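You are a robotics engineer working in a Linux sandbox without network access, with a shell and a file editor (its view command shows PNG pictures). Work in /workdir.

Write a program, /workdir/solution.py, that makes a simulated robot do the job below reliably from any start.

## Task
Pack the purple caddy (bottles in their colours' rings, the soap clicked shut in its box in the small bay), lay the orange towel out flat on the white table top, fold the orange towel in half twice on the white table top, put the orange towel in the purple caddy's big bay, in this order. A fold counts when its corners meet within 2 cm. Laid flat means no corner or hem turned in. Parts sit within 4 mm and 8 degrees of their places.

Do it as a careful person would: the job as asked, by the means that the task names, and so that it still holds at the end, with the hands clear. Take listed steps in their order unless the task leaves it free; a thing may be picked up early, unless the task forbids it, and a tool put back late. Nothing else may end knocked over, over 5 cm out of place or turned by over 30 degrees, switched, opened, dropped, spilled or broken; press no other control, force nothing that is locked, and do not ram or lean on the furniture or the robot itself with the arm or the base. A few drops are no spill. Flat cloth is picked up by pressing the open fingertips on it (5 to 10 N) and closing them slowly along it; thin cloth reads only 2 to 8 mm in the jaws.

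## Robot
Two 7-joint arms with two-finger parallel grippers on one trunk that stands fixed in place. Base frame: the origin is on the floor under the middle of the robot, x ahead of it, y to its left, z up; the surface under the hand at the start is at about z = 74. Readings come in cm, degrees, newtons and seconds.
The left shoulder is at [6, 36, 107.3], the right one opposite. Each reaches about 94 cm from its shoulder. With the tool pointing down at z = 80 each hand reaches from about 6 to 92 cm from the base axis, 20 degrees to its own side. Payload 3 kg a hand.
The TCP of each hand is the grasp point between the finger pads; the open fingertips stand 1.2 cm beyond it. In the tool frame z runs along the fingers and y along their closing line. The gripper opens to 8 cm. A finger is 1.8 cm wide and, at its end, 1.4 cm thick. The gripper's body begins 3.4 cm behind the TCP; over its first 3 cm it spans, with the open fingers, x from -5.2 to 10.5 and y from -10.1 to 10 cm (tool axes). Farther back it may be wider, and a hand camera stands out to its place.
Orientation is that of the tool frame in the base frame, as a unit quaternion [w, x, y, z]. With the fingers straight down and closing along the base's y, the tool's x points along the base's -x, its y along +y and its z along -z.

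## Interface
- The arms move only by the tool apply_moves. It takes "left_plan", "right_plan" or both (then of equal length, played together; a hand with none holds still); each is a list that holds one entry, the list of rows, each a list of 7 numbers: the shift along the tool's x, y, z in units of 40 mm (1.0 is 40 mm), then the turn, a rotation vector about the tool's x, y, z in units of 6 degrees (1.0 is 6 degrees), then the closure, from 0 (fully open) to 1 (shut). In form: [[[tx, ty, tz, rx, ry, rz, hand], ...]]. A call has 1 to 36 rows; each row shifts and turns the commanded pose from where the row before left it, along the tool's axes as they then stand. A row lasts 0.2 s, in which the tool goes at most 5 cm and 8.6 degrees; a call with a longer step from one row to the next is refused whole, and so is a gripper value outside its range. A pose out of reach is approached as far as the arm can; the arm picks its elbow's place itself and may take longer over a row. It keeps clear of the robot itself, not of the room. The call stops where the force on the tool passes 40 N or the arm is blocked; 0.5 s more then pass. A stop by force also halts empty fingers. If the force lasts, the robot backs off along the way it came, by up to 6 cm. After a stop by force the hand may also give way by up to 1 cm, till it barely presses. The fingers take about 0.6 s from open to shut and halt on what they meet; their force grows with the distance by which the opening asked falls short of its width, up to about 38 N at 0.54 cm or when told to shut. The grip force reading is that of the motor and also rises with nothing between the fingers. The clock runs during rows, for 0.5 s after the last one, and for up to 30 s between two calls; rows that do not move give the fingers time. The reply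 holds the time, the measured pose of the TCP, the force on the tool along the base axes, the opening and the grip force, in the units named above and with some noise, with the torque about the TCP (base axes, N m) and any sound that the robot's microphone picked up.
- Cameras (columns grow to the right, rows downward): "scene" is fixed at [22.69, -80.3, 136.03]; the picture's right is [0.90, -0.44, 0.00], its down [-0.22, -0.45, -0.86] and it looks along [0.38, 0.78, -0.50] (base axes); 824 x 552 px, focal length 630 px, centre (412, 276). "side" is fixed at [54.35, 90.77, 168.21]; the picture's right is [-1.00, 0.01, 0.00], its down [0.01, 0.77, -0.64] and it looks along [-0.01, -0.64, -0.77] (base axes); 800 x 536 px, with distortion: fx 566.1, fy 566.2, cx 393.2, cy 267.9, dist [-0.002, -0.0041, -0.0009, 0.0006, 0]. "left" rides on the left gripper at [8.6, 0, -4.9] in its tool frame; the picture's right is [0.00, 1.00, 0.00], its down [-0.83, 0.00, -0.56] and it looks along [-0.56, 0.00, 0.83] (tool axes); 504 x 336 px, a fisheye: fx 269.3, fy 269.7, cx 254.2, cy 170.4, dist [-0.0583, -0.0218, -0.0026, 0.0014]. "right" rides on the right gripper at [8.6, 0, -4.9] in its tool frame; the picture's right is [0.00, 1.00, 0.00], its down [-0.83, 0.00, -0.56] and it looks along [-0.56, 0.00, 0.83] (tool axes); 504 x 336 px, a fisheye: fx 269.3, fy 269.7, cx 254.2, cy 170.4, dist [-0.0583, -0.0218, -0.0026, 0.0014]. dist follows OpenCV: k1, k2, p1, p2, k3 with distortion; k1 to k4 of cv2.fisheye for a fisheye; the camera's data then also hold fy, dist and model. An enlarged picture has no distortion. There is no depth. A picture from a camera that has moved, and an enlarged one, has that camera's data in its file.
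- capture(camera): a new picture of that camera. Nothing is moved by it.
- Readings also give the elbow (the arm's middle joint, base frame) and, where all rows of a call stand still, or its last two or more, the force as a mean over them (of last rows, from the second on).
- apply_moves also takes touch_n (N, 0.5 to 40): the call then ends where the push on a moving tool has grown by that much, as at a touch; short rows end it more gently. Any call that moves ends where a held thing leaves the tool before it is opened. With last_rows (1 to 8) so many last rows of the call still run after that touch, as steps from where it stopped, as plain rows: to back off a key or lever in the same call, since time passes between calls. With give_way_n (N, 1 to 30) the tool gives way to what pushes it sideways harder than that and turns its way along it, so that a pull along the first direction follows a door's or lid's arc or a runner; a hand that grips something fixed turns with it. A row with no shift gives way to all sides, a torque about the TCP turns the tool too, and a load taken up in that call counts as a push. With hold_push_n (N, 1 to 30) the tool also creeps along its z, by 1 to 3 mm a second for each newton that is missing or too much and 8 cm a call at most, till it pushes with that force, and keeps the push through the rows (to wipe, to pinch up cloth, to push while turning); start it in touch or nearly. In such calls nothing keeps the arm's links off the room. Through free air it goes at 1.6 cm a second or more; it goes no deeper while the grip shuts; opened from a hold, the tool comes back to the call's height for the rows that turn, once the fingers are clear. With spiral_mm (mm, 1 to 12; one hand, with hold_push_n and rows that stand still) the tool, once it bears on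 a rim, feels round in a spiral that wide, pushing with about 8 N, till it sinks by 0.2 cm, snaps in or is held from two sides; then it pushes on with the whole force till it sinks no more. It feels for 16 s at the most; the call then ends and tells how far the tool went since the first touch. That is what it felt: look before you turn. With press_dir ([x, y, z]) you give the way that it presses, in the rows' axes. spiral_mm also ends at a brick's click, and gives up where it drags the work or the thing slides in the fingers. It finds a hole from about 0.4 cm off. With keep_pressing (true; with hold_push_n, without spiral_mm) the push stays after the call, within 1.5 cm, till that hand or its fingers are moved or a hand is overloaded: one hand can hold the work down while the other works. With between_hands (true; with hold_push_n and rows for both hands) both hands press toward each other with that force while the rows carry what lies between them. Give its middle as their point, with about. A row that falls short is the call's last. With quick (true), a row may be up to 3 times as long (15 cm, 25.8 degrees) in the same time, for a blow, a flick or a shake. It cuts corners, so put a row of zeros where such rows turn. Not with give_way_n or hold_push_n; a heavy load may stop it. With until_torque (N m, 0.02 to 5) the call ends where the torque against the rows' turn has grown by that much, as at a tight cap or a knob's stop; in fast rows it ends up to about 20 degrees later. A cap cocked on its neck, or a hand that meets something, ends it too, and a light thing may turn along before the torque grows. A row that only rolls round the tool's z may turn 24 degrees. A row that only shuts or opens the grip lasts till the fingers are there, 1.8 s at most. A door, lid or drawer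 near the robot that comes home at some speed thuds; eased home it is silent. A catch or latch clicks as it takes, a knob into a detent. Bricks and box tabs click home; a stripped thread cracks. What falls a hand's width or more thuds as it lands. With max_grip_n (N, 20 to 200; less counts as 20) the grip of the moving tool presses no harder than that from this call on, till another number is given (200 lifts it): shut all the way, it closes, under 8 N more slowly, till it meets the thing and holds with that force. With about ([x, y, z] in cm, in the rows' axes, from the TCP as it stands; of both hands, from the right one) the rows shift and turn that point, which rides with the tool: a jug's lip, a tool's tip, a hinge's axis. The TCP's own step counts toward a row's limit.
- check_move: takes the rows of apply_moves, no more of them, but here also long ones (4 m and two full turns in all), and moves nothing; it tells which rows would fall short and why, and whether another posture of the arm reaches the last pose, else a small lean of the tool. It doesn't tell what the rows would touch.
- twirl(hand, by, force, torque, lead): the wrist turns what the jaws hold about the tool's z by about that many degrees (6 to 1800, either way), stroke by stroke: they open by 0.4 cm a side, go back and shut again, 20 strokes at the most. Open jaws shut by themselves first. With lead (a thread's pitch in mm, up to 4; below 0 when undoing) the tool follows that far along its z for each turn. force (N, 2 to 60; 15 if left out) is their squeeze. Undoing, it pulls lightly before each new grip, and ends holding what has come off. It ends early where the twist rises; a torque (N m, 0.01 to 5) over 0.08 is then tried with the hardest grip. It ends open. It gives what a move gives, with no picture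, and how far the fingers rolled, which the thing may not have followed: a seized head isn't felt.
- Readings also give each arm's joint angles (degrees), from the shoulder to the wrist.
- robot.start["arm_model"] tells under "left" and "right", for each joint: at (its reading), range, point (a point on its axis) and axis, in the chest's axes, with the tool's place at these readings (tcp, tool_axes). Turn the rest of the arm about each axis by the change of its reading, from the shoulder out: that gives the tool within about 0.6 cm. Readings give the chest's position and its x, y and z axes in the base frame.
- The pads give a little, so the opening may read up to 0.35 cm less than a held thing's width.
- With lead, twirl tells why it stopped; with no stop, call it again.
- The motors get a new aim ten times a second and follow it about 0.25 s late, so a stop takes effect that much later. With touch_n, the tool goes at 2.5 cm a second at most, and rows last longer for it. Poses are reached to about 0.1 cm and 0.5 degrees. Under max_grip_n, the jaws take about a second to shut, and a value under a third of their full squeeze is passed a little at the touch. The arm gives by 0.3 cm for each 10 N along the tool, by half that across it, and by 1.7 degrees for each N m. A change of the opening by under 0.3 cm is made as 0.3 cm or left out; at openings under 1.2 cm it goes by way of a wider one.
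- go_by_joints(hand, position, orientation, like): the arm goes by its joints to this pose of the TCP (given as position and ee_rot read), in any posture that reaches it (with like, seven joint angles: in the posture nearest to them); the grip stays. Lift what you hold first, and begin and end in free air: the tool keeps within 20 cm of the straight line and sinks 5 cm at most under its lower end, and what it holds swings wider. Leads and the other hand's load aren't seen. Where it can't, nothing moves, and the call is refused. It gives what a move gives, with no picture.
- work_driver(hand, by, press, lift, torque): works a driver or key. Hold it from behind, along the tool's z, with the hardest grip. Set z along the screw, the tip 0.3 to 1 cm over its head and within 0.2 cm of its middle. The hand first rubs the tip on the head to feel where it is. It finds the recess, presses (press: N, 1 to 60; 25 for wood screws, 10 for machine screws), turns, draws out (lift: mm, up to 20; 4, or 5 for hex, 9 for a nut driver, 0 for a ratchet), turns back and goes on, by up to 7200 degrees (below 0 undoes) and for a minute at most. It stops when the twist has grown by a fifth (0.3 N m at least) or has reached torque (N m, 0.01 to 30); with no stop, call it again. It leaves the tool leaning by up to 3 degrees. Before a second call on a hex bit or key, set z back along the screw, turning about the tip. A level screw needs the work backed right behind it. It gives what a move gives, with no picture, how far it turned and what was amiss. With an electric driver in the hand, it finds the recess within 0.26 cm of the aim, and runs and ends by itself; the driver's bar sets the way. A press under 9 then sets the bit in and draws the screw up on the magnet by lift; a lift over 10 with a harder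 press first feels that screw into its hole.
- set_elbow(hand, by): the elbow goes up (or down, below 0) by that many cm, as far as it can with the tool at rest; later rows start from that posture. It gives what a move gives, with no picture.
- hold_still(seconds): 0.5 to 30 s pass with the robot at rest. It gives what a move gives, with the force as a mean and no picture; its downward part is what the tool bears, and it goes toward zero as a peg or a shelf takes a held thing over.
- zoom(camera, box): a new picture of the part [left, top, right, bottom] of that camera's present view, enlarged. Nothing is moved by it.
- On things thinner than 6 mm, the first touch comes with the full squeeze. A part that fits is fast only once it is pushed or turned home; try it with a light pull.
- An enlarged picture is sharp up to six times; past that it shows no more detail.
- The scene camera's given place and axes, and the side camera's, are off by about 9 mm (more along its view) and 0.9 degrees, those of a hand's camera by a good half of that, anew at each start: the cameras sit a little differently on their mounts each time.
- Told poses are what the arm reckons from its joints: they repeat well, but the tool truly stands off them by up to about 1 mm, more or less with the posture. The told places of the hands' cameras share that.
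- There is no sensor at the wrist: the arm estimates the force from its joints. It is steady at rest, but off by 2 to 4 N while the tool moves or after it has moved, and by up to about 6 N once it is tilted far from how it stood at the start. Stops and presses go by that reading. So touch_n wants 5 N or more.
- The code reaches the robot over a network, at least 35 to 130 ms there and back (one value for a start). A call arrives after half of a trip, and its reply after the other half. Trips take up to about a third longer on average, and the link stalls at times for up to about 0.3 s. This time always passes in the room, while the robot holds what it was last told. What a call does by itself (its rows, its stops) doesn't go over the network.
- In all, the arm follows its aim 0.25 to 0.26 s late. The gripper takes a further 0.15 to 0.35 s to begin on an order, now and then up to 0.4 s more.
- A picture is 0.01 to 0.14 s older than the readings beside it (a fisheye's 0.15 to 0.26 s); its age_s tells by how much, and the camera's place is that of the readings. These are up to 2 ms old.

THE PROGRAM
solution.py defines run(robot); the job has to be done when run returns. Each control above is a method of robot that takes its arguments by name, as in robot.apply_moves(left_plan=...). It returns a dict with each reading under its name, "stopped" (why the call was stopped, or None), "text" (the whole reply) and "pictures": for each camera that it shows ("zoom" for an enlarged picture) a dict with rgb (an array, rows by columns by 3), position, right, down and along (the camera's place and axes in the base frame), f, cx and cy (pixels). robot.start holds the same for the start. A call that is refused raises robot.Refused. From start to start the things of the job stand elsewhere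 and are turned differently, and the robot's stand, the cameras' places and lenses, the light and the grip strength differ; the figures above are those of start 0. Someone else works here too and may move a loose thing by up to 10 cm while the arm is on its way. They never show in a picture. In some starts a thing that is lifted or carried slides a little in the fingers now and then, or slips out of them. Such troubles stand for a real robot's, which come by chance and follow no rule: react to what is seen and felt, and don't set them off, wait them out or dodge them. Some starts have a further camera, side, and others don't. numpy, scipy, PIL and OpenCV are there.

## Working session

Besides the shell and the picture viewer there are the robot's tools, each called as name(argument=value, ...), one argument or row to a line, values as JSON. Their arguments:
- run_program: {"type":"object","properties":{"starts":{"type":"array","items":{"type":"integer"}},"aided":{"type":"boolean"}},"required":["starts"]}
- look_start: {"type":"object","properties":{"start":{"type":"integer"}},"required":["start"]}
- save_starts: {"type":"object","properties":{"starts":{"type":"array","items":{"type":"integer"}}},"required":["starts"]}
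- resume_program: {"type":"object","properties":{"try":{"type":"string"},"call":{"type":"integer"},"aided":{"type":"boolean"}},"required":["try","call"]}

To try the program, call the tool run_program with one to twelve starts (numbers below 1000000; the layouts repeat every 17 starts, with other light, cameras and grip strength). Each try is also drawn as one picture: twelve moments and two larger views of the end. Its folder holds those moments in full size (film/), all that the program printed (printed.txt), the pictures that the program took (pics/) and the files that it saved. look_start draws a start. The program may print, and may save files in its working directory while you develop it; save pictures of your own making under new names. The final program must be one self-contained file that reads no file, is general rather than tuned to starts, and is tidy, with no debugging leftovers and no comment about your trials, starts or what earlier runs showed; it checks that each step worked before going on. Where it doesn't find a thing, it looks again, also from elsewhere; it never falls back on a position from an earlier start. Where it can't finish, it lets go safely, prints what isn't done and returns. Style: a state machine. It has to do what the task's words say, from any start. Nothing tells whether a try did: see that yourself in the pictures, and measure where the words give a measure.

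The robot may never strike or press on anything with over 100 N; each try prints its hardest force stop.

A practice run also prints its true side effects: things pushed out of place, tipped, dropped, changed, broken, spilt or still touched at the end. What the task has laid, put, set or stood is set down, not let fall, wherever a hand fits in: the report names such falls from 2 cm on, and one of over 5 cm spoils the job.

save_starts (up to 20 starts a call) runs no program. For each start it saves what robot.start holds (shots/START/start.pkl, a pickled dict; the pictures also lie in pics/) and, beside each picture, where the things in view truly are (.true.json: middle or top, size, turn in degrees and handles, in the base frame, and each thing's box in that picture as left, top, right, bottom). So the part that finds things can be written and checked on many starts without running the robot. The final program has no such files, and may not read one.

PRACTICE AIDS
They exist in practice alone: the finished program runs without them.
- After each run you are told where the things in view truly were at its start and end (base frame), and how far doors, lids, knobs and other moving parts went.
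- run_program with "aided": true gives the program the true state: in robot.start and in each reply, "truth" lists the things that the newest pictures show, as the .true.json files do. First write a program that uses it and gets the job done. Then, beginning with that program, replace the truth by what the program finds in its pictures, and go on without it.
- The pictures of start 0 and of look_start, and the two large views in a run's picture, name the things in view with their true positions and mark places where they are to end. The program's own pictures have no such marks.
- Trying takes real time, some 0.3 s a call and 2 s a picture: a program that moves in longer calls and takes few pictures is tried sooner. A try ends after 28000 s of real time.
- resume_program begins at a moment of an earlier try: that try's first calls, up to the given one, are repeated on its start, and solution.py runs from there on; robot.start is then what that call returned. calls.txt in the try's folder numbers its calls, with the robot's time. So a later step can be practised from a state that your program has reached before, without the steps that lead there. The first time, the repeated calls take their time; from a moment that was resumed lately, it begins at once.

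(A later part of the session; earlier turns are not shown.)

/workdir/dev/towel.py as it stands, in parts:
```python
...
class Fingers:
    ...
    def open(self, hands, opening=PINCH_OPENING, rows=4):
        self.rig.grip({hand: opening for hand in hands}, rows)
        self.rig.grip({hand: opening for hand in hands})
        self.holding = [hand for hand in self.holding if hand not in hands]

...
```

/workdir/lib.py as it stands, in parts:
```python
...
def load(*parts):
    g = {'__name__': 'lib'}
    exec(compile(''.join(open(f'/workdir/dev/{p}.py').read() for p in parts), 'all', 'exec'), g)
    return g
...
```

```bash
cd /workdir; grep -E 'SOAP|take|aim' runs/131_start1001/log.txt | tail -28 | cut -c1-200
```

```text
[  73] SOAP release 265.2 [-0.1, 0.1, 1.1] box [53.5, 12.4, 75.8] -89.0 0
[  73] take soap box right score 1.71 [53.47, 12.39, 78.49] 90.32 [-0.16, -0.0] -> [31.62, -33.8, 79.0] -90.25 [0.0, 0.0]
[  86] SOAP grasp 287.9 [-0.1, 0.1, 1.1] box [53.3, 12.4, 75.8] -90.0 0
[  89]    aim [51.34, 12.4, 86.11] 83.69 err [0.03, 0.02, -0.05] 0.15 [-0.0, -0.01] margin 10.59 [11.0, 44.0, 42.0, 99.0, -36.0, 51.0, -16.0]
[  90] SOAP chunk 291.3 [-0.21, 0.08, 1.1] box [51.4, 12.5, 83.3] -96.0 0
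[  92]    aim [45.52, 11.84, 86.11] 64.36 err [0.04, 0.02, -0.12] 0.22 [0.02, 0.12] margin 8.81 [12.0, 37.0, 42.0, 110.0, -34.0, 46.0, 7.0]
[  93] SOAP chunk 293.8 [-0.13, 0.05, 1.1] box [45.6, 12.0, 83.2] -115.0 0
[  95]    aim [39.52, 8.33, 86.11] 45.04 err [-0.03, 0.01, -0.07] -0.01 [0.13, 0.14] margin 7.58 [11.0, 27.0, 41.0, 125.0, -29.0, 37.0, 28.0]
[  96] SOAP chunk 296.4 [-0.21, 0.07, 1.1] box [39.6, 8.4, 83.3] -135.0 0
[  99]    aim [34.25, 2.45, 86.11] 25.71 err [-0.05, -0.04, -0.13] 0.06 [-0.07, -0.06] margin 7.18 [8.0, 14.0, 43.0, 141.0, -20.0, 29.0, 42.0]
[ 100] SOAP chunk 299.4 [-0.18, 0.09, 1.1] box [34.3, 2.5, 83.2] -154.0 0
[ 102]    aim [33.52, -3.55, 86.11] 6.38 err [-0.02, -0.0, -0.13] -0.07 [0.11, 0.19] margin 6.57 [5.0, 6.0, 44.0, 152.0, -9.0, 24.0, 50.0]
[ 103] SOAP chunk 301.9 [-0.19, 0.12, 1.1] box [33.6, -3.5, 83.2] -173.0 0
[ 105]    aim [33.52, -9.55, 86.11] -12.94 err [-0.04, -0.04, -0.09] 0.09 [0.09, -0.06] margin 5.11 [3.0, -3.0, 42.0, 160.0, 5.0, 22.0, 54.0]
[ 106] SOAP chunk 304.3 [-0.22, 0.05, 1.1] box [33.6, -9.6, 83.3] 167.0 0
[ 110]    aim [33.52, -15.55, 86.11] -32.27 err [0.01, 0.05, -0.16] 0.0 [0.12, 0.16] margin 3.81 [2.0, -9.0, 38.0, 166.0, 16.0, 21.0, 58.0]
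[ 111] SOAP chunk 306.7 [-0.14, 0.03, 1.1] box [33.6, -15.6, 83.2] 148.0 0
[ 113]    aim [33.53, -21.55, 86.11] -51.6 err [-0.05, -0.0, -0.18] -0.1 [0.13, -0.1] margin 2.75 [-2.0, -14.0, 37.0, 172.0, 24.0, 21.0, 64.0]
[ 114] SOAP chunk 309.1 [-0.08, 0.06, 1.1] box [33.6, -21.7, 83.2] 128.0 0
[ 116]    aim [34.8, -27.55, 86.11] -70.93 err [-0.08, 0.08, -0.17] 0.14 [-0.06, -0.12] margin 2.39 [-10.0, -16.0, 34.0, 173.0, 24.0, 22.0, 71.0]
[ 117] SOAP chunk 311.6 [-0.19, 0.07, 1.1] box [34.8, -27.6, 83.2] 109.0 0
[ 119]    aim [32.58, -32.65, 86.11] -87.03 err [-0.1, -0.03, -0.22] -0.21 [0.16, -0.0] margin 1.31 [-47.0, -48.0, 78.0, 174.0, 73.0, 49.0, 49.0]
[ 120] SOAP chunk 313.8 [-0.29, 0.12, 1.1] box [32.5, -32.7, 83.1] 93.0 0
[ 121]    aim [31.62, -33.8, 86.11] -90.25 err [0.31, 0.42, -0.17] 1.23 [0.24, -0.08] margin 0.97 [-51.0, -81.0, 90.0, 174.0, 88.0, 81.0, 45.0]
[ 122] SOAP chunk 314.8 [-0.4, 0.01, 1.1] box [31.9, -33.5, 83.2] 91.0 0
[ 123] SOAP carry 314.8 [-0.4, 0.01, 1.1] box [31.9, -33.5, 83.2] 91.0 0
[ 130] SOAP lower 322.3 [-0.5, -0.0, 1.1] box [31.8, -33.8, 76.3] 90.0 0
[ 133] SOAP release 325.4 [-0.5, -0.0, 1.1] box [31.8, -33.8, 76.3] 90.0 0
```

```bash
cd /workdir; ls start0/pics shots/200/pics; python3 - <<'E'
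import json,glob
for f in sorted(glob.glob('shots/200/pics/*scene*true.json')):
    d=json.load(open(f)); 
    for t in (d if isinstance(d,list) else d.get('things',d)): print(t)
E
cat dev/plan.py
```

```text
shots/200/pics:
000_left.json
000_left.png
000_left.true.json
000_right.json
000_right.png
000_right.true.json
000_scene.json
000_scene.png
000_scene.true.json
000_side.json
000_side.png
000_side.true.json

start0/pics:
000_left.json
000_left.png
000_right.json
000_right.png
000_scene.json
000_scene.png
000_side.json
000_side.png
{'name': 'soap box', 'centre': [60.3, 29.3, 75.8], 'size': [8.2, 5.0, 3.6], 'yaw': 27.0, 'tilt': 0, 'foot_top_z': [74.0, 77.6], 'box': [264, 231, 303, 260]}
{'name': 'soap bar', 'centre': [72.9, 17.4, 75.7], 'size': [6.6, 3.6, 3.4], 'yaw': -144.0, 'tilt': 0, 'foot_top_z': [74.0, 77.4], 'box': [345, 239, 369, 263]}
{'name': 'shampoo bottle', 'centre': [40.0, 30.7, 79.5], 'size': [4.0, 4.0, 11.0], 'yaw': -102.0, 'tilt': 0, 'foot_top_z': [74.0, 85.0], 'box': [179, 221, 204, 274]}
{'name': 'rinse bottle', 'centre': [44.7, 22.3, 79.5], 'size': [4.0, 4.0, 11.0], 'yaw': 45.0, 'tilt': 0, 'foot_top_z': [74.0, 85.0], 'box': [213, 229, 238, 283]}
{'name': 'soap box lid', 'centre': [54.5, 16.1, 75.3], 'size': [8.9, 5.7, 2.6], 'yaw': 132.0, 'tilt': 0, 'foot_top_z': [74.0, 76.6], 'box': [258, 261, 307, 286]}
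{'name': 'orange towel', 'centre': [58.6, -9.2, 76.5], 'corners': [[49.3, -1.8, 74.8], [58.7, -20.7, 74.6], [71.0, -18.1, 74.3], [60.7, 1.6, 75.7]], 'top_z': 80.6, 'own_corners': [[49.3, -1.8, 74.8], [59.6, -7.9, 74.3], [71.0, -18.1, 74.3], [52.6, -3.4, 80.4]], 'lies_open': 0.22, 'box': [295, 285, 442, 349]}
{'name': 'white table top', 'top': [68.5, -7.5, 74.0], 'size': [92.0, 69.0], 'yaw': -90.0}
{'name': "purple caddy's big bay", 'top': [61.4, -40.0, 74.5], 'size': [22.2, 32.4], 'yaw': -90.0}
{'name': 'bath caddy', 'centre': [58.0, -40.0, 76.9], 'size': [23.0, 40.0, 5.8], 'yaw': -90.0, 'tilt': 0, 'foot_top_z': [74.0, 79.8], 'box': [300, 312, 615, 517]}


# ---------------------------------------------------------------- planning

def lattice(*axes):
    return np.stack(np.meshgrid(*axes, indexing="ij"), axis=-1).reshape(-1, len(axes))


HAND_BODY = np.vstack([lattice([-3.4, 0.0, 3.4], np.linspace(-10.3, 10.3, 13), [-3.4]),
                       lattice(np.linspace(-5.4, 10.7, 10), [-2.0, 0.0, 2.0], [-3.4]),
                       lattice([-5.5, 0.0, 5.5], [-5.5, 0.0, 5.5], [-9.0, -15.0, -21.0, -27.0])])


def hand_points(pose, opening):
    """Points over the hand and the wrist."""
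    fingers = [lattice([-0.9, 0.9], [side * (opening / 2 + y) for side in (-1, 1) for y in (0.0, thick)], [z])
               for z, thick in ((TIP, FINGER), (-1.0, 2.0), (-3.0, 3.0))]
    return np.vstack([HAND_BODY] + fingers) @ pose.R.T + pose.p


class Obstacles:
    """Upright prisms round the given clouds of points, the table under them and the room to its left."""

    def __init__(self, clouds, left_edge):
        self.extents = np.array([(cloud[:, :2] @ BEARINGS).max(axis=0) for cloud in clouds])
        self.tops = np.array([cloud[:, 2].max() for cloud in clouds])
        self.left_edge = left_edge

    def beside(self, points):
        """How far each point is from each prism, as seen from above."""
        return ((points[:, :2] @ BEARINGS)[:, None] - self.extents).max(axis=2)

    def ground(self, points, radius):
        """The greatest height of anything within that radius of each point."""
        return np.where(self.beside(points) < radius, self.tops, TABLE_Z).max(axis=1)

    def clearance(self, points):
        gap = np.maximum(self.beside(points), points[:, 2:] - self.tops).min()
        return min(gap, points[:, 2].min() - TABLE_Z + 0.6, self.left_edge + 3.5 - points[:, 1].max())


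PITCHES = (0.0, -10.0, 10.0, -20.0, 20.0, -30.0, 30.0, -40.0)
RIGHTING_PITCHES = (0.0, -20.0, 20.0, -40.0, -70.0, -80.0)
PLAY_TO_TAKE, PLAY_TO_LEAVE = 1.7, 1.1       # how much wider than a thing the jaws are opened


def grip_width(thing, pose):
    """How wide the thing is between the fingers of a hand in this pose."""
    part = thing.cap if (pose.p - thing.p) @ thing.R[:, 2] > thing.size[2] else thing.body
    return np.ptp(part[:, 1])


def holds(hand, thing, pitch):
    """The poses of the tool round the thing that have this pitch against its axis."""
    point = thing.place(UP * (thing.hold if abs(pitch) < 45.0 else 6.0))
    for spin in np.arange(0.0, 360.0, 15.0 if thing.round else 180.0):
        R = thing.R @ turn_z(spin) @ turn([0.0, -pitch, 0.0]) @ FINGERS_DOWN
        inward = unit(R[:2, 2]) @ unit((SHOULDER[hand] - point)[:2])
        if abs(R[2, 1]) < 0.55 and R[2, 2] < (-0.1 if inward > 0.6 else -0.7):
            yield unwound(hand, Pose.of(point, R))


def best_hold(hand, thing, pitch, play, obstacles):
    """The best pose of the hand round the thing with that pitch and its score, which is below zero if there is none."""
    best = (-1.0, None)
    for pose in holds(hand, thing, pitch):
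        reach = min(reach_margin(hand, pose), reach_margin(hand, pose.at_height(92.0)), 4.0)
        if reach > 0.0:
            room = min(obstacles.clearance(hand_points(pose, grip_width(thing, pose) + play)) - 0.2, 1.5)
            score = min(reach, 9.0 * room) + 0.1 * (reach + room)
            score = max(score - 0.002 * abs(wrist_roll(hand, pose)[0]) - 5.0 * abs(pose.R[2, 1]), 0.01)
            if room > 0.0 and score > best[0]:
                best = (score, pose)
    return best


@dataclass(frozen=True)
class Transfer:
    """How one hand takes a thing and sets it down as `goal`."""
    hand: str
    take: Pose
    put: Pose
    goal: Thing
    score: float


def best_transfer(thing, goal, round_thing, round_goal, pitches=PITCHES):
    """The best way for one hand to bring the thing to its goal, or None."""
    options = []
    for hand in HANDS:
        for pitch in pitches:
            takes, take = best_hold(hand, thing, pitch, PLAY_TO_TAKE, round_thing)
            puts, put = best_hold(hand, goal, pitch, PLAY_TO_LEAVE, round_goal) if takes > 0 else (-1.0, None)
            if puts > 0:
                score = min(takes, puts) + 0.1 * (takes + puts) - 0.06 * min(norm(take.lean), norm(put.lean))
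                options.append(Transfer(hand, take, put, goal, score))
    return max(options, key=lambda option: option.score, default=None)


def arc(hand, start, end, count=6):
    """Poses from start to end that keep their distance from the shoulder."""
    start, end = unwound(hand, start), unwound(hand, end)
    spokes = [(pose.p - SHOULDER[hand])[:2] for pose in (start, end)]
    poses = []
    for s in np.linspace(0.0, 1.0, count + 1):
        pose = start.toward(end, s)
        spoke = direction(np.interp(s, [0, 1], [heading(v) for v in spokes])) * np.interp(s, [0, 1], [norm(v) for v in spokes])
        poses.append(replace(pose, p=at(SHOULDER[hand][:2] + spoke, pose.p[2])))
    return poses


def cheapest_way(places, tolls, start, end):
    """The smoothed way over a grid of places from start to end on which length and tolls come to the least."""
    steps = np.hypot(*np.mgrid[-1:2, -1:2])
    first, last = (np.unravel_index(np.linalg.norm(places - xy, axis=2).argmin(), tolls.shape) for xy in (start, end))
    left = np.full(tolls.shape, 1e6)
    for _ in range(2 * sum(tolls.shape)):
        left[last] = 0.0
        left = np.minimum(left, ndimage.grey_erosion(left, structure=-steps, mode="nearest") + tolls)
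    left, cells = np.pad(left, 1, constant_values=1e6), [first]
    while cells[-1] != last:
        i, j = cells[-1]
        ahead = np.where(steps > 0, left[i:i + 3, j:j + 3] + steps, np.inf)
        cells.append(tuple(np.add((i - 1, j - 1), np.unravel_index(ahead.argmin(), (3, 3)))))
    way = np.array([start] + [places[cell] for cell in cells[1:-1]] + [end])
    way[1:-1] = ndimage.gaussian_filter1d(way, 1.0, axis=0, mode="nearest")[1:-1]
    return way


@dataclass(frozen=True)
class Load:
    """A thing in a hand, kept in the tool's frame."""
    thing: Thing

    @staticmethod
    def of(thing, pose):
        return Load(replace(thing, p=pose.R.T @ (thing.p - pose.p), R=pose.R.T @ thing.R))

    def at(self, pose):
        return replace(self.thing, p=pose.R @ self.thing.p + pose.p, R=pose.R @ self.thing.R)

    def pose_for(self, goal, near):
        """The tool pose close to `near` in which the thing lies as the goal does, or as its like."""
        spin = heading(goal.R.T @ self.at(near).R[:, 0])
        R = goal.R @ turn_z(spin if goal.round else 180.0 * round(spin / 180.0)) @ self.thing.R.T
        return Pose.of(goal.p - R @ self.thing.p, R)
```

View /workdir/start0/pics/000_side.png

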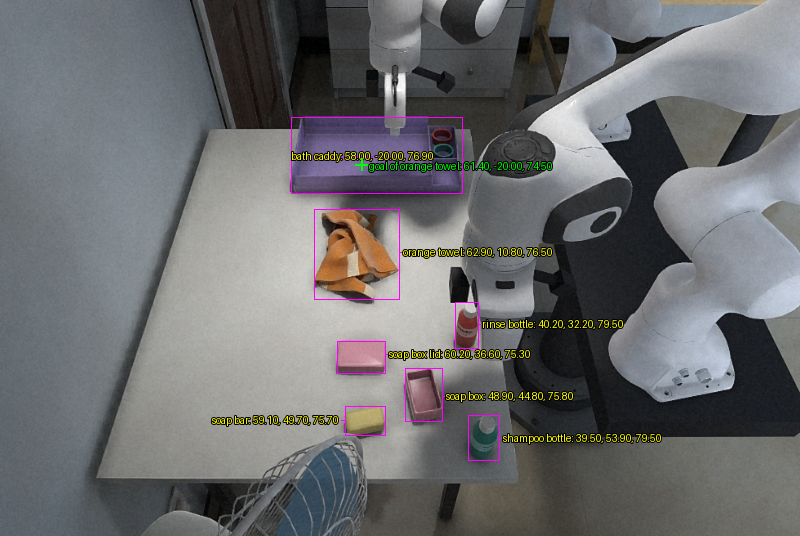

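```bash
cd /workdir; ls; ls dev; wc -l dev/*.py; cat build.sh; diff -r dev dev_v7 | head -300
```

```text
__pycache__
bay.py
build.sh
cy.sh
cyc.py
dev
dev_v1
dev_v2
dev_v3
dev_v4
dev_v5
dev_v6
dev_v7
endsp.py
f2.py
fails.sh
fq.py
lib.py
mont.py
pics
runs
shots
solution.py
sp.sh
st.py
start0
stw.py
summ.py
sw.sh
tips.py
tl.sh
tm.py
tz.py
variants.json
base0.py
cloth.py
core.py
dbg.py
hands.py
job.py
packing.py
plan.py
survey.py
things.py
towel.py
view.py
view_old.py
world.py
x_brush.py
x_cap.py
x_close.py
x_cloth.py
x_cycle.py
x_fold.py
x_fold2.py
x_fold_hem.py
x_fold_mid.py
x_iron.py
x_lay.py
x_level.py
x_pack.py
x_quick.py
x_run.py
x_run2.py
x_run3.py
x_run4.py
x_run5.py
x_scoop.py
x_setup.py
x_slide.py
x_soap.py
x_soap2.py
x_stow.py
x_stow2.py
x_stub.py
    53 dev/base0.py
   149 dev/cloth.py
   295 dev/core.py
    51 dev/dbg.py
   176 dev/hands.py
   219 dev/job.py
   184 dev/packing.py
   146 dev/plan.py
   185 dev/survey.py
   275 dev/things.py
   613 dev/towel.py
   148 dev/view.py
   111 dev/view_old.py
   131 dev/world.py
    21 dev/x_brush.py
     6 dev/x_cap.py
    68 dev/x_close.py
   100 dev/x_cloth.py
    37 dev/x_cycle.py
    25 dev/x_fold.py
    48 dev/x_fold2.py
    31 dev/x_fold_hem.py
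    25 dev/x_fold_mid.py
    45 dev/x_iron.py
    30 dev/x_lay.py
    78 dev/x_level.py
    60 dev/x_pack.py
     8 dev/x_quick.py
    46 dev/x_run.py
    29 dev/x_run2.py
    11 dev/x_run3.py
    28 dev/x_run4.py
    11 dev/x_run5.py
    62 dev/x_scoop.py
    28 dev/x_setup.py
    21 dev/x_slide.py
    25 dev/x_soap.py
    11 dev/x_soap2.py
    41 dev/x_stow.py
    24 dev/x_stow2.py
    51 dev/x_stub.py
  3706 total
#!/bin/bash
# usage: build.sh part...   (development build with logging)
cd /workdir; f=""; for p in "$@"; do f="$f dev/$p.py"; done
cat $f > solution.py && python3 -m py_compile solution.py && wc -l solution.py
diff -r dev/core.py dev_v7/core.py
196d195
<         if reply.get('stopped') and 'was asked' not in reply['stopped']: st(self, 'STOP ' + reply['stopped'] + ' IN ' + ' '.join(f.name for f in __import__('traceback').extract_stack()[-7:-1]))  # DBG
215,216c214,215
<     def move(self, paths, step=4.5, swing=8.0, **options):
<         """Leads each hand through its poses, all hands together, by so many cm and degrees in a row at the most."""
---
>     def move(self, paths, step=4.5, **options):
>         """Leads each hand through its poses, all hands in step."""
223c222
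<                             np.hypot(path[k].yaw - now[h].yaw, norm(path[k].lean - now[h].lean)) / swing)
---
>                             np.hypot(path[k].yaw - now[h].yaw, norm(path[k].lean - now[h].lean)) / 8.0)
diff -r dev/hands.py dev_v7/hands.py
8,9d7
< PACE = dict(step=2.5, swing=8.0)
< GENTLE_PACE = dict(step=0.8, swing=2.5)          # the soap slides about in its box
110,111c108
<         pace = GENTLE_PACE if load.thing.name == BOX.name else PACE
<         rig.go({hand: [pose.at_height(height) for pose in poses]}, **pace)
---
>         rig.go({hand: [pose.at_height(height) for pose in poses]}, 2.5)
diff -r dev/job.py dev_v7/job.py
17d16
<     UNFOLD = auto()
29c28,29
< MOST_SETBACKS, MOST_STEPS, MOST_REFOLDS = 20, 140, 3
---
> MOST_SETBACKS, MOST_STEPS = 20, 140
> MOST_SETBACKS, MOST_STEPS = 14, 75  # DBG
43c43
<         self.box_tries = self.smoothings = self.folds = self.refolds = self.misses = 0
---
>         self.box_tries = self.smoothings = self.folds = self.misses = 0
127,128d126
<         if on_table and self.folds and cloth.share < 0.35:
<             return State.UNFOLD
143,148d140
<     def unfold(self):
<         self.folds = self.smoothings = 0
<         self.flat = False
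<         self.spreading.undo(self.cloth.sheet(), self.folding.short)
<         return State.SPREAD
< 
171c163
<         self.folding.stow(self.cloth.sheet(), ALL_FAST if self.refolds < MOST_REFOLDS else EMPTY)
---
>         self.folding.stow(self.cloth.sheet())
180,182c172,173
<         """The spreading gets a second go with any grip that is left; a towel that was being folded or carried is set down.
<         The second fold of a towel that was lifted in vain no longer counts."""
<         fingers, lifted = self.fingers, bool(self.fingers.holding) and self.folds == 2
---
>         """The spreading gets a second go with any grip that is left; a towel that was being folded or carried is set down."""
>         fingers = self.fingers
184,185d174
<         if lifted:
<             self.folds, self.refolds = 1, self.refolds + 1
187,189c176
<         if fingers.holding and lifted:
<             self.folding.lay_back()
<         elif fingers.holding and self.flat:
---
>         if fingers.holding and self.flat:
diff -r dev/towel.py dev_v7/towel.py
6d5
< EMPTY = 0.12                  # shut jaws that read less hold nothing
100c99
<     def scoop(self, hand, end, inward, rise, least):
---
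>     def scoop(self, hand, end, inward, rise, least, span=FULL_OPENING):
108c107
<             (cos, sin), heel = direction(lean), at(end + (FULL_OPENING - opening - FINGER) * inward, TABLE_Z - SCOOP_SINK)
---
>             (cos, sin), heel = direction(lean), at(end + (span - opening - FINGER) * inward, TABLE_Z - SCOOP_SINK)
111c110
<         openings = np.linspace(FULL_OPENING, least + 0.1, round(2.5 * (FULL_OPENING - least)))
---
>         openings = np.linspace(span, least + 0.1, round(2.5 * (span - least)))
115c114
<         rig.opening[hand] = FULL_OPENING
---
>         rig.opening[hand] = span
131c130
<     def check_hold(self, least=EMPTY):
---
>     def check_hold(self, least=0.12):
200c199
<             if hand not in self.holding or rig.width(hand) < EMPTY:
---
>             if hand not in self.holding or rig.width(hand) < 0.12:
210d208
< ONE_LAYER = 0.65              # jaws that read less hold a single layer
212d209
< TOP_LAYER = (1.8, 1.4, 1.0)   # heights at which the fingertips feel for the top one of four layers
244c241
<         self.clean.update({hand: tip.flat and self.rig.width(hand) < ONE_LAYER for hand, tip in seen.items()})
---
>         self.clean.update({hand: tip.flat and self.rig.width(hand) < 0.65 for hand, tip in seen.items()})
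288,309d284
<     def undo(self, sheet, short):
<         """Takes the folded towel by the corner of its top layer alone, which ends so much before the others."""
<         rig, fingers, hand, inward = self.rig, self.fingers, "right", unit(sheet.ahead + sheet.left)
<         corner = sheet.near(hand) + max(short, 0.0) * sheet.left
<         pose = fingers.pose_at(hand, corner + 3.5 * inward, heading(inward), FULL_OPENING)
<         if pose is None:
<             raise Setback("the towel's corner is out of reach")
<         fingers.travel({OTHER[hand]: fingers.aside(OTHER[hand])})
<         fingers.travel({hand: pose.at_height(FREE_Z)})
<         for height in TOP_LAYER:
<             rig.opening[hand] = FULL_OPENING
<             rig.go({hand: pose.raised(4.5)})
<             rig.go({hand: pose.raised(height)}, 0.5)
<             for rows in (6, 2):
<                 rig.grip({hand: 0.0}, rows)
<             st(rig, f'top layer {height}', [hand])  # DBG
<             if rig.width(hand) > EMPTY:
<                 break
<         fingers.holding = [hand]
<         fingers.check_hold()
<         self.way, self.clean = None, {hand: rig.width(hand) < ONE_LAYER, OTHER[hand]: False}
< 
429d403
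< ALL_FAST = 1.16                                # and with the folded towel hanging from them, if no layer has shifted
432,433c406
< PACKET_HANG = 105.5                            # the height at which the folded towel is carried
< STOWING = ((18.5, 20.0), (16.5, 18.5), (1.5, 3.0), (0.0, 0.0))          # the way left and the height, in the bay
---
> STOWING = ((18.5, 28.0), (18.5, 20.0), (16.5, 18.5), (1.5, 3.0), (0.0, 0.0))          # the way left and the height, in the bay
536,537c509,510
<     def stow(self, sheet, least):
<         """Lifts the folded towel by its open end and, if the jaws still read this much, draws it into the big bay."""
---
>     def stow(self, sheet):
>         """Lifts the folded towel by its open end and draws it lengthways into the big bay, its closed end trailing."""
542c515,518
<         fingers.scoop(hand, top - (max(self.short, 0.0) + 0.75) * sheet.left + 4.5 * sheet.ahead, sheet.left, 1.15, FOUR_LAYERS)
---
>         fingers.scoop(hand, top - (max(self.short, 0.0) + 0.5) * sheet.left + 4.5 * sheet.ahead, sheet.left, 1.15, FOUR_LAYERS)
>         goal = caddy.place(BIG_BAY) + turn_z(heading(way)) @ STOWED_GRIP
>         goal = replace(leaned_out(hand, goal + at(3.5 * way, 0.0), heading(way) + 90.0, 1.0), p=goal)
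>         path = [goal.moved(at(-left_over * way, height)) for left_over, height in STOWING]
544c520
<         fingers.carry([{hand: pose} for pose in (peeled, peeled.at_height(PACKET_HANG))], 2.5)
---
>         fingers.carry([{hand: pose} for pose in (peeled, peeled.at_height(path[0].p[2]))], 2.5)
546,554c522
<         st(rig, 'hanging', [hand])  # DBG
<         self.lay_lengthways(hand, caddy.place(BIG_BAY) + turn_z(heading(way)) @ STOWED_GRIP, way, least)
< 
<     def lay_lengthways(self, hand, place, way, least=0.0):
<         """Draws the hanging towel down this way, its closed end trailing, and opens the jaws along it at that place."""
<         rig, fingers = self.rig, self.fingers
<         goal = replace(leaned_out(hand, place + at(3.5 * way, 0.0), heading(way) + 90.0, 1.0), p=place)
<         path = [goal.moved(at(-left_over * way, height)) for left_over, height in STOWING]
<         fingers.carry([{hand: pose} for pose in (rig.aim[hand].at_height(PACKET_HANG), path[0].at_height(PACKET_HANG))], 2.5)
---
>         fingers.carry([{hand: path[0]}], 2.5)
557,559c525
<         if rig.width(hand) < least:
<             raise Setback("a layer of the towel has shifted in the grip")
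<         fingers.carry([{hand: pose} for pose in path[:-1]], 1.5)
---
>         fingers.carry([{hand: pose} for pose in path[1:-1]], 1.5)
568,571d533
< 
<     def lay_back(self):
<         """Puts the folded towel back on the site."""
<         self.lay_lengthways("right", at(self.fingers.site + [5.5, -14.0], TABLE_Z + STOWED_GRIP[2]), np.array([0.0, -1.0]))
Only in dev: x_cap.py
Only in dev: x_soap.py
Only in dev: x_soap2.py
```

```bash
cd /workdir; cp -r dev dev_v8; cat dev/core.py dev/view.py
```

```text
"""Pack the caddy, then spread, fold and stow the towel.

Lengths are in cm and angles in degrees, in the robot's base frame.
"""
from dataclasses import dataclass, field, replace
from enum import Enum, auto

import cv2
import numpy as np
from scipy import ndimage
from scipy.optimize import least_squares
from scipy.spatial.transform import Rotation

HANDS = ("left", "right")
SIDE = {"left": 1.0, "right": -1.0}
OTHER = {"left": "right", "right": "left"}
SHOULDER = {h: np.array([6.0, 36.0 * SIDE[h], 107.3]) for h in HANDS}
TABLE_Z = 74.0
TIP = 1.2                    # the fingertips stand this far beyond the TCP
FINGER = 1.4                 # and are this thick
FULL_OPENING = 8.0
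UP = np.array([0.0, 0.0, 1.0])
FINGERS_DOWN = np.diag([-1.0, 1.0, -1.0])


class Setback(Exception):
    """A step did not work; the state machine looks again and goes on from there."""


# ---------------------------------------------------------------- geometry

def unit(v):
    v = np.asarray(v, float)
    return v / max(np.linalg.norm(v), 1e-9)


def norm(v):
    return float(np.linalg.norm(v))


def heading(v):
    return float(np.degrees(np.arctan2(v[1], v[0])))


def direction(angle):
    return np.array([np.cos(np.radians(angle)), np.sin(np.radians(angle))])


def wrap(angle, period=360.0):
    return (angle + period / 2) % period - period / 2


def at(xy, z):
    return np.array([xy[0], xy[1], z], float)


def turn(rotvec):
    return Rotation.from_rotvec(np.asarray(rotvec, float), degrees=True).as_matrix()


def turn_z(angle):
    return turn([0.0, 0.0, angle])


@dataclass(frozen=True)
class Pose:
    """A tool pose: place, turn about the vertical, and the way the fingertips lean."""
    p: np.ndarray
    yaw: float = 0.0
    lean: np.ndarray = field(default_factory=lambda: np.zeros(2))

    @property
    def R(self):
        return turn([self.lean[1], -self.lean[0], 0.0]) @ turn_z(self.yaw) @ FINGERS_DOWN

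    @staticmethod
    def of(p, R):
        z = R[:, 2]
        lean = unit(z[:2]) * np.degrees(np.arctan2(norm(z[:2]), -z[2]))
        level = turn([lean[1], -lean[0], 0.0]).T @ R
        return Pose(np.array(p, float), heading(-level[:, 0]), lean)

    def moved(self, shift):
        return replace(self, p=self.p + shift)

    def raised(self, height):
        return self.moved(UP * height)

    def at_height(self, z):
        return replace(self, p=at(self.p, z))

    def spun(self, angle):
        return Pose(self.p, self.yaw + angle, turn_z(angle)[:2, :2] @ self.lean)

    def toward(self, other, s):
        return Pose(self.p + s * (other.p - self.p), self.yaw + s * (other.yaw - self.yaw),
                    self.lean + s * (other.lean - self.lean))


def wrist_roll(hand, pose):
    """The tool's turn, counted from the middle of the last joint's range."""
    middle = heading(pose.p - 20.7 * pose.R[:, 2] - SHOULDER[hand]) - 45.0 * SIDE[hand]
    return wrap(pose.yaw - middle), middle


def unwound(hand, pose):
    roll, middle = wrist_roll(hand, pose)
    return replace(pose, yaw=middle + roll)


def reach_margin(hand, pose):
    """How easily the arm takes this pose, in cm; below zero it does not."""
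    z = pose.R[:, 2]
    back = SHOULDER[hand] - (pose.p - 20.7 * z)
    along = back @ z
    span = np.hypot(norm(back - along * z) - 8.8, along)
    across_trunk = -SIDE[hand] * heading(-back)
    return min(70.5 - span, (span - 14.0) / 3.0, (68.0 - across_trunk) / 2.0, (160.0 - abs(wrist_roll(hand, pose)[0])) / 3.0)


def leaned_out(hand, p, yaw, least=2.0):
    """A pose at p for carrying cloth: fingers down, or leaned away from the shoulder to get there."""
    away = unit((np.asarray(p) - SHOULDER[hand])[:2])
    poses = [Pose(np.array(p, float), yaw, away * angle) for angle in range(0, 50, 5)]
    return next((q for q in poses if reach_margin(hand, q) >= least), poses[-1])


# ------------------------------------------------------------------- robot

class Arm:
    """The joints of one arm, after the model that the robot gives of itself."""

    def __init__(self, hand, model, chest):
        self.hand, self.rest, self.limits = hand, np.array(model["at"]), np.array(model["range"])
        self.axes = np.array([unit(axis) for axis in model["axis"]])
        self.points = np.array(model["point"] + [model["tcp"]]) + chest
        self.tool = Rotation.from_matrix(np.array(model["tool_axes"]).T).as_matrix()

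    def forward(self, joints):
        """The tool's place and axes, and their rates with the joints."""
        R, axes, points = np.eye(3), [], [self.points[0]]
        turns = turn(self.axes * (joints - self.rest)[:, None])
        for axis, step, link in zip(self.axes, turns, np.diff(self.points, axis=0)):
            axes.append(R @ axis)
            R = R @ step
            points.append(points[-1] + R @ link)
        rates = np.cross(axes, points[-1] - np.array(points[:-1]))
        return points[-1], R @ self.tool, np.hstack([rates / 30.0, axes]).T

    def posture(self, pose):
        """Joint angles for this pose with the elbow up and the arm as little twisted as can be."""
        pose, side = unwound(self.hand, pose), SIDE[self.hand]
        azimuth = heading(pose.p - 20.7 * pose.R[:, 2] - SHOULDER[self.hand])
        joints = np.array([-side * azimuth, 20.0, 0.0, 110.0, 0.0, 50.0, side * (pose.yaw - azimuth)])
        twist = np.diag([0.0, 0.0, 0.01, 0.0, 0.01, 0.0, 0.0])
        for _ in range(25):
            p, R, rates = self.forward(joints)
            error = np.r_[(pose.p - p) / 30.0, Rotation.from_matrix(pose.R @ R.T).as_rotvec()]
            change = np.linalg.lstsq(np.vstack([rates, twist, 0.02 * np.eye(7)]),
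                                     np.r_[error, -twist @ np.radians(joints), np.zeros(7)], rcond=None)[0]
            joints = joints + np.degrees(change) * min(1.0, 0.4 / max(abs(change).max(), 1e-9))
        return joints


class Rig:
    """The two arms, driven by poses instead of rows."""

    def __init__(self, robot):
        self.robot = robot
        self.state = dict(robot.start)
        self.opening = {h: FULL_OPENING if self.width(h) > 1.5 else 0.0 for h in HANDS}
        self.aim = {h: self.pose(h) for h in HANDS}
        self.sounds = ""
        self.mounts = {h: np.zeros(6) for h in HANDS}
        self.arms = {h: Arm(h, robot.start["arm_model"][h], robot.start["chest position"]) for h in HANDS}

    def pose(self, hand):
        w, x, y, z = self.state[hand + "_ee_rot"]
        R = Rotation.from_quat([x, y, z, w]).as_matrix()
        return unwound(hand, Pose.of(self.state[hand + "_position"], R))

    def width(self, hand):
        return self.state[hand + "_gripper_width"]

    def joints(self, hand):
        return np.array(self.state[hand + "_joint angles"])

    def force(self, hand):
        return np.array(self.state[hand + "_force"])

    def heard_click(self):
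        return "snap" in self.sounds or "click" in self.sounds

    def note(self, reply):
        self.state.update(reply)
        if reply.get('stopped') and 'was asked' not in reply['stopped']: st(self, 'STOP ' + reply['stopped'] + ' IN ' + ' '.join(f.name for f in __import__('traceback').extract_stack()[-7:-1]))  # DBG
        self.sounds += " ".join(line for line in reply["text"].lower().splitlines() if line.startswith("heard"))
        return reply

    def row(self, hand, a, b):
        Ra = a.R
        spin = Rotation.from_matrix(Ra.T @ b.R).as_rotvec(degrees=True)
        closure = max(0.0, 1.0 - self.opening[hand] / FULL_OPENING)
        return [float(v) for v in (*(Ra.T @ (b.p - a.p) / 4.0), *(spin / 6.0), closure)]

    def play(self, plans, **options):
        """Runs the rows; returns why they stopped early, or None."""
        for first in range(0, len(next(iter(plans.values()))), 36):
            rows = {h + "_plan": [plan[first:first + 36]] for h, plan in plans.items()}
            reply = self.note(self.robot.apply_moves(**rows, **options))
            if reply["stopped"]:
                return reply["stopped"]
        return None

    def move(self, paths, step=4.5, swing=8.0, **options):
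        """Leads each hand through its poses, all hands together, by so many cm and degrees in a row at the most."""
        paths = {h: [unwound(h, q) for q in (path if isinstance(path, list) else [path])]
                 for h, path in paths.items()}
        now = {h: self.aim[h] for h in paths}
        plans = {h: [] for h in paths}
        for k in range(len(next(iter(paths.values())))):
            count = max(max(norm(path[k].p - now[h].p) / step,
                            np.hypot(path[k].yaw - now[h].yaw, norm(path[k].lean - now[h].lean)) / swing)
                        for h, path in paths.items())
            count = max(1, int(np.ceil(count)))
            for h, path in paths.items():
                line = [now[h].toward(path[k], i / count) for i in range(count + 1)]
                plans[h] += [self.row(h, a, b) for a, b in zip(line, line[1:])]
                now[h] = path[k]
        stopped = self.play(plans, **options)
        for h in paths:
            reached = self.pose(h)
            arrived = not stopped and norm(reached.p - now[h].p) < 0.6
            self.aim[h] = now[h] if arrived and "hold_push_n" not in options else reached
        return stopped

    def go(self, paths, step=4.5, **options):
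        """A move through free air that has to arrive."""
        goals = {h: path[-1] if isinstance(path, list) else path for h, path in paths.items()}
        for attempt in (paths, goals):
            stopped = self.move(attempt, step, **options)
            if stopped or all(norm(self.pose(h).p - goal.p) < 1.0 for h, goal in goals.items()):
                break
        for h, goal in goals.items():
            if stopped or norm(self.pose(h).p - goal.p) > 1.5:
                raise Setback(f"the {h} hand did not get to {np.round(goal.p, 1)}: {stopped}")

    def untwist(self, hand, tolerance=20.0):
        """Brings the arm, which winds up on its ways, back to its plain posture. Only in free air."""
        pose = self.aim[hand]
        plain = self.arms[hand].posture(pose)
        if abs(plain - self.joints(hand)).max() > tolerance:
            x, y, z, w = Rotation.from_matrix(pose.R).as_quat()
            try:
                self.note(self.robot.go_by_joints(hand=hand, position=pose.p.tolist(),
                                                  orientation=[w, x, y, z], like=plain.tolist()))
            except self.robot.Refused as refusal:
                print(f"the {hand} arm keeps its posture: {refusal}")

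    def settle(self, hand, goal):
        """Takes out what is left between the tool and its goal."""
        for _ in range(2):
            error = goal.p - self.pose(hand).p
            if norm(error) < 0.04:
                break
            self.move({hand: replace(goal, p=self.aim[hand].p + error)})

    def grip(self, openings, rows=1, **options):
        """Drives the jaws to these openings, spread over so many rows."""
        plans = {}
        for h, opening in openings.items():
            steps = np.linspace(self.opening[h] if opening < self.opening[h] else self.width(h),
                                opening, rows + 1)[1:].clip(0.0, FULL_OPENING)
            plans[h] = [[0.0] * 6 + [float(1.0 - w / FULL_OPENING)] for w in steps]
            self.opening[h] = opening
        self.play(plans, **options)

    def glide(self, hand, poses, openings):
        """Leads the hand through these poses, a row for each, while the jaws take these openings."""
        plan = []
        for pose, opening in zip(poses, openings):
            self.opening[hand] = opening
            plan.append(self.row(hand, self.aim[hand], pose))
            self.aim[hand] = unwound(hand, pose)
        if self.play({hand: plan}):
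            self.aim[hand] = self.pose(hand)

    def wait(self, seconds):
        self.note(self.robot.hold_still(seconds=seconds))

    def look(self, hand):
        """A picture from this hand's camera, taken once the arm has come to rest."""
        self.wait(0.5)
        picture = self.note(self.robot.capture(camera=hand))["pictures"][hand]
        return View(picture, self.mounts[hand], self.width(hand))


# ---------------------------------------------------------------- pictures

# colour: middle hue, spread of hue, least saturation
COLOURS = {"orange": (27, 11, 0.36), "pink": (333, 23, 0.17), "yellow": (52, 13, 0.22),
           "purple": (257, 25, 0.17), "green": (170, 22, 0.25), "red": (3, 12, 0.38)}


class View:
    """One picture with its camera. `mount` corrects the camera's told place and axes;
    `opening` is that of the fingers which stand in a hand's picture."""

    def __init__(self, picture, mount=np.zeros(6), opening=None):
        self.opening = opening
        self.focal = np.array([picture["f"], picture.get("fy", picture["f"])], float)
        self.centre = np.array([picture["cx"], picture["cy"]], float)
        self.fisheye = np.array(picture["dist"][:4]) if picture.get("model") == "fisheye" else None
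        axes = np.array([picture["right"], picture["down"], picture["along"]], float).T
        self.told = np.array(picture["position"], float), Rotation.from_matrix(axes).as_matrix()
        self.remount(mount)
        smooth = cv2.GaussianBlur(picture["rgb"].astype(np.float32), (0, 0), 0.7)
        self.rgb = smooth / self.tint(picture["rgb"]).astype(np.float32)

    def remount(self, mount):
        self.p = self.told[0] + self.told[1] @ mount[:3]
        self.R = self.told[1] @ turn(mount[3:])

    @staticmethod
    def tint(rgb):
        """The colour cast of the picture's bright greys, which are mostly the table."""
        pixels = cv2.blur(rgb, (5, 5))[::3, ::3].reshape(-1, 3).astype(float)
        top = pixels.max(axis=1)
        grey = pixels[(np.ptp(pixels, axis=1) < 0.22 * top) & (top < 250) & (top > 40)]
        if len(grey) < 50:
            return np.ones(3)
        grey = grey[grey.sum(axis=1) >= np.median(grey.sum(axis=1))]
        return np.median(grey / grey.mean(axis=1, keepdims=True), axis=0)

    def local(self, points):
        return (np.asarray(points, float) - self.p) @ self.R

    def project(self, points):
        """The pixels of these points of the room, and which of them are in sight."""
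        local = self.local(points)
        slopes = local[..., :2] / np.maximum(local[..., 2:], 1e-3)
        seen = local[..., 2] > 1.0
        if self.opening is not None:
            between_fingers = (abs(slopes[..., 0]) < (self.opening - 1.2) / 19.0) & (slopes[..., 1] < 0.5)
            seen &= between_fingers | (slopes[..., 1] < 0.28)
        if self.fisheye is not None:
            radius = np.maximum(np.linalg.norm(slopes, axis=-1, keepdims=True), 1e-9)
            angle = np.arctan(radius)
            slopes = slopes / radius * angle * np.polyval(np.r_[self.fisheye[::-1], 1.0], angle ** 2)
            seen &= angle[..., 0] < 1.0
        pixels = slopes * self.focal + self.centre
        return pixels, seen & ((pixels > 1.0) & (pixels < np.array(self.rgb.shape[1::-1]) - 2.0)).all(axis=-1)


class Chart:
    """What one view shows of a plane, laid out as a grid of cells between two corners."""

    def __init__(self, view, low, high, cell=0.2, origin=UP * TABLE_Z, axes=np.eye(3)):
        self.view, self.low, self.cell, self.origin, self.axes = view, np.array(low, float), cell, origin, axes
        x, y = np.meshgrid(np.arange(low[0], high[0], cell), np.arange(low[1], high[1], cell), indexing="ij")
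        self.xy = np.stack([x, y], axis=-1)
        pixels, self.seen = view.project(self.points(self.xy))
        self.seen[[0, -1]] = self.seen[:, [0, -1]] = False
        self.rgb = cv2.remap(view.rgb, pixels.clip(-9.0, 9999.0).astype(np.float32), None, cv2.INTER_LINEAR)
        self.hue, self.saturation, self.brightness = cv2.split(cv2.cvtColor(self.rgb, cv2.COLOR_RGB2HSV))

    @staticmethod
    def facing(view, centre, radius):
        """The chart round a point, square to the line of sight."""
        back = unit(view.p - centre)
        across = unit(np.cross(view.R[:, 1], back))
        cell = max(norm(view.p - centre) / view.focal[0] / 1.3, radius / 250.0)
        return Chart(view, [-radius] * 2, [radius] * 2, cell, centre, np.array([across, np.cross(back, across), back]))

    def points(self, xy):
        return self.origin + xy @ self.axes[:2]

    def cast(self, points):
        """Where these points of the room show on the chart."""
        eye, rays = self.axes @ (self.view.p - self.origin), (points - self.view.p) @ self.axes.T
        return eye[:2] - rays[..., :2] * eye[2] / np.minimum(rays[..., 2:], -0.1)

    def disc(self, radius):
        size = 2 * max(1, int(round(radius / self.cell))) + 1
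        return cv2.getStructuringElement(cv2.MORPH_ELLIPSE, (size, size))

    def grown(self, mask, radius):
        """The mask with its border moved out by that radius, and by one cell at least."""
        distance = cv2.distanceTransform((~mask).astype(np.uint8), cv2.DIST_L2, cv2.DIST_MASK_PRECISE)
        return distance <= max(1.2, radius / self.cell)

    def mask(self, colour, speck=0.2):
        middle, spread, least = COLOURS[colour]
        mask = (abs(wrap(self.hue - middle)) < spread) & (self.saturation > least) & (self.brightness > 15)
        return self.grown(~self.grown(~(mask & self.seen), speck), speck)

    def parts(self, mask, gap, least):
        """The mask's parts of at least that area, largest first; gaps up to that width are bridged."""
        labels, count = ndimage.label(self.grown(mask, gap / 2))
        areas = np.bincount(labels[mask], minlength=count + 1) * self.cell ** 2
        return [mask & (labels == k) for k in np.argsort(-areas) if k and areas[k] >= least]

    def cells(self, xy):
        index = np.round((np.asarray(xy) - self.low) / self.cell).astype(int)
        return tuple(np.moveaxis(index.clip(0, np.array(self.seen.shape) - 1), -1, 0))

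    def border(self, mask):
        contours, _ = cv2.findContours(mask.astype(np.uint8), cv2.RETR_EXTERNAL, cv2.CHAIN_APPROX_NONE)
        return np.concatenate(contours)[:, 0, ::-1] * self.cell + self.low

    def inside(self, xy):
        """The cells within the convex hull of these points of the chart."""
        corners = np.round((xy - self.low) / self.cell).clip(-3e4, 3e4).astype(np.int32)[:, ::-1]
        mask = np.zeros(self.seen.shape, np.uint8)
        return cv2.fillConvexPoly(mask, cv2.convexHull(np.ascontiguousarray(corners)), 1) > 0


BEARINGS = direction(np.arange(0.0, 360.0, 7.5))


class Outline:
    """A patch of a chart as the planes through the camera that touch it, one for each bearing.
    Bearings where the patch is cut off, or where the body `cover` may hide it, are left out."""

    def __init__(self, chart, mask, cover=None):
        self.view = chart.view
        border = chart.border(mask)
        reach = border @ BEARINGS
        cut = chart.grown(~chart.seen, 0.25 + chart.cell)[chart.cells(border)]
        extent = reach.max(axis=0)
        whole = reach[cut].max(axis=0, initial=-np.inf) < extent - 0.3
        self.whole = whole.mean()
        if cover is not None:
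            whole &= (chart.cast(cover) @ BEARINGS).max(axis=0) < extent - 0.3
        bearings = BEARINGS.T[whole]
        tips = border[reach.argmax(axis=0)[whole]] + 0.4 * chart.cell * bearings
        normals = np.cross(chart.points(tips) - self.view.p, bearings @ [[0, 1], [-1, 0]] @ chart.axes[:2])
        self.normals = normals / np.linalg.norm(normals, axis=1, keepdims=True) @ self.view.R
        self.weight = 20.0 / max(20.0, norm(chart.origin - self.view.p))

    def misfit(self, points):
        """By how much the body with these points passes the outline, weighted for distance."""
        return self.weight * (self.view.local(points) @ self.normals.T).max(axis=0)
```

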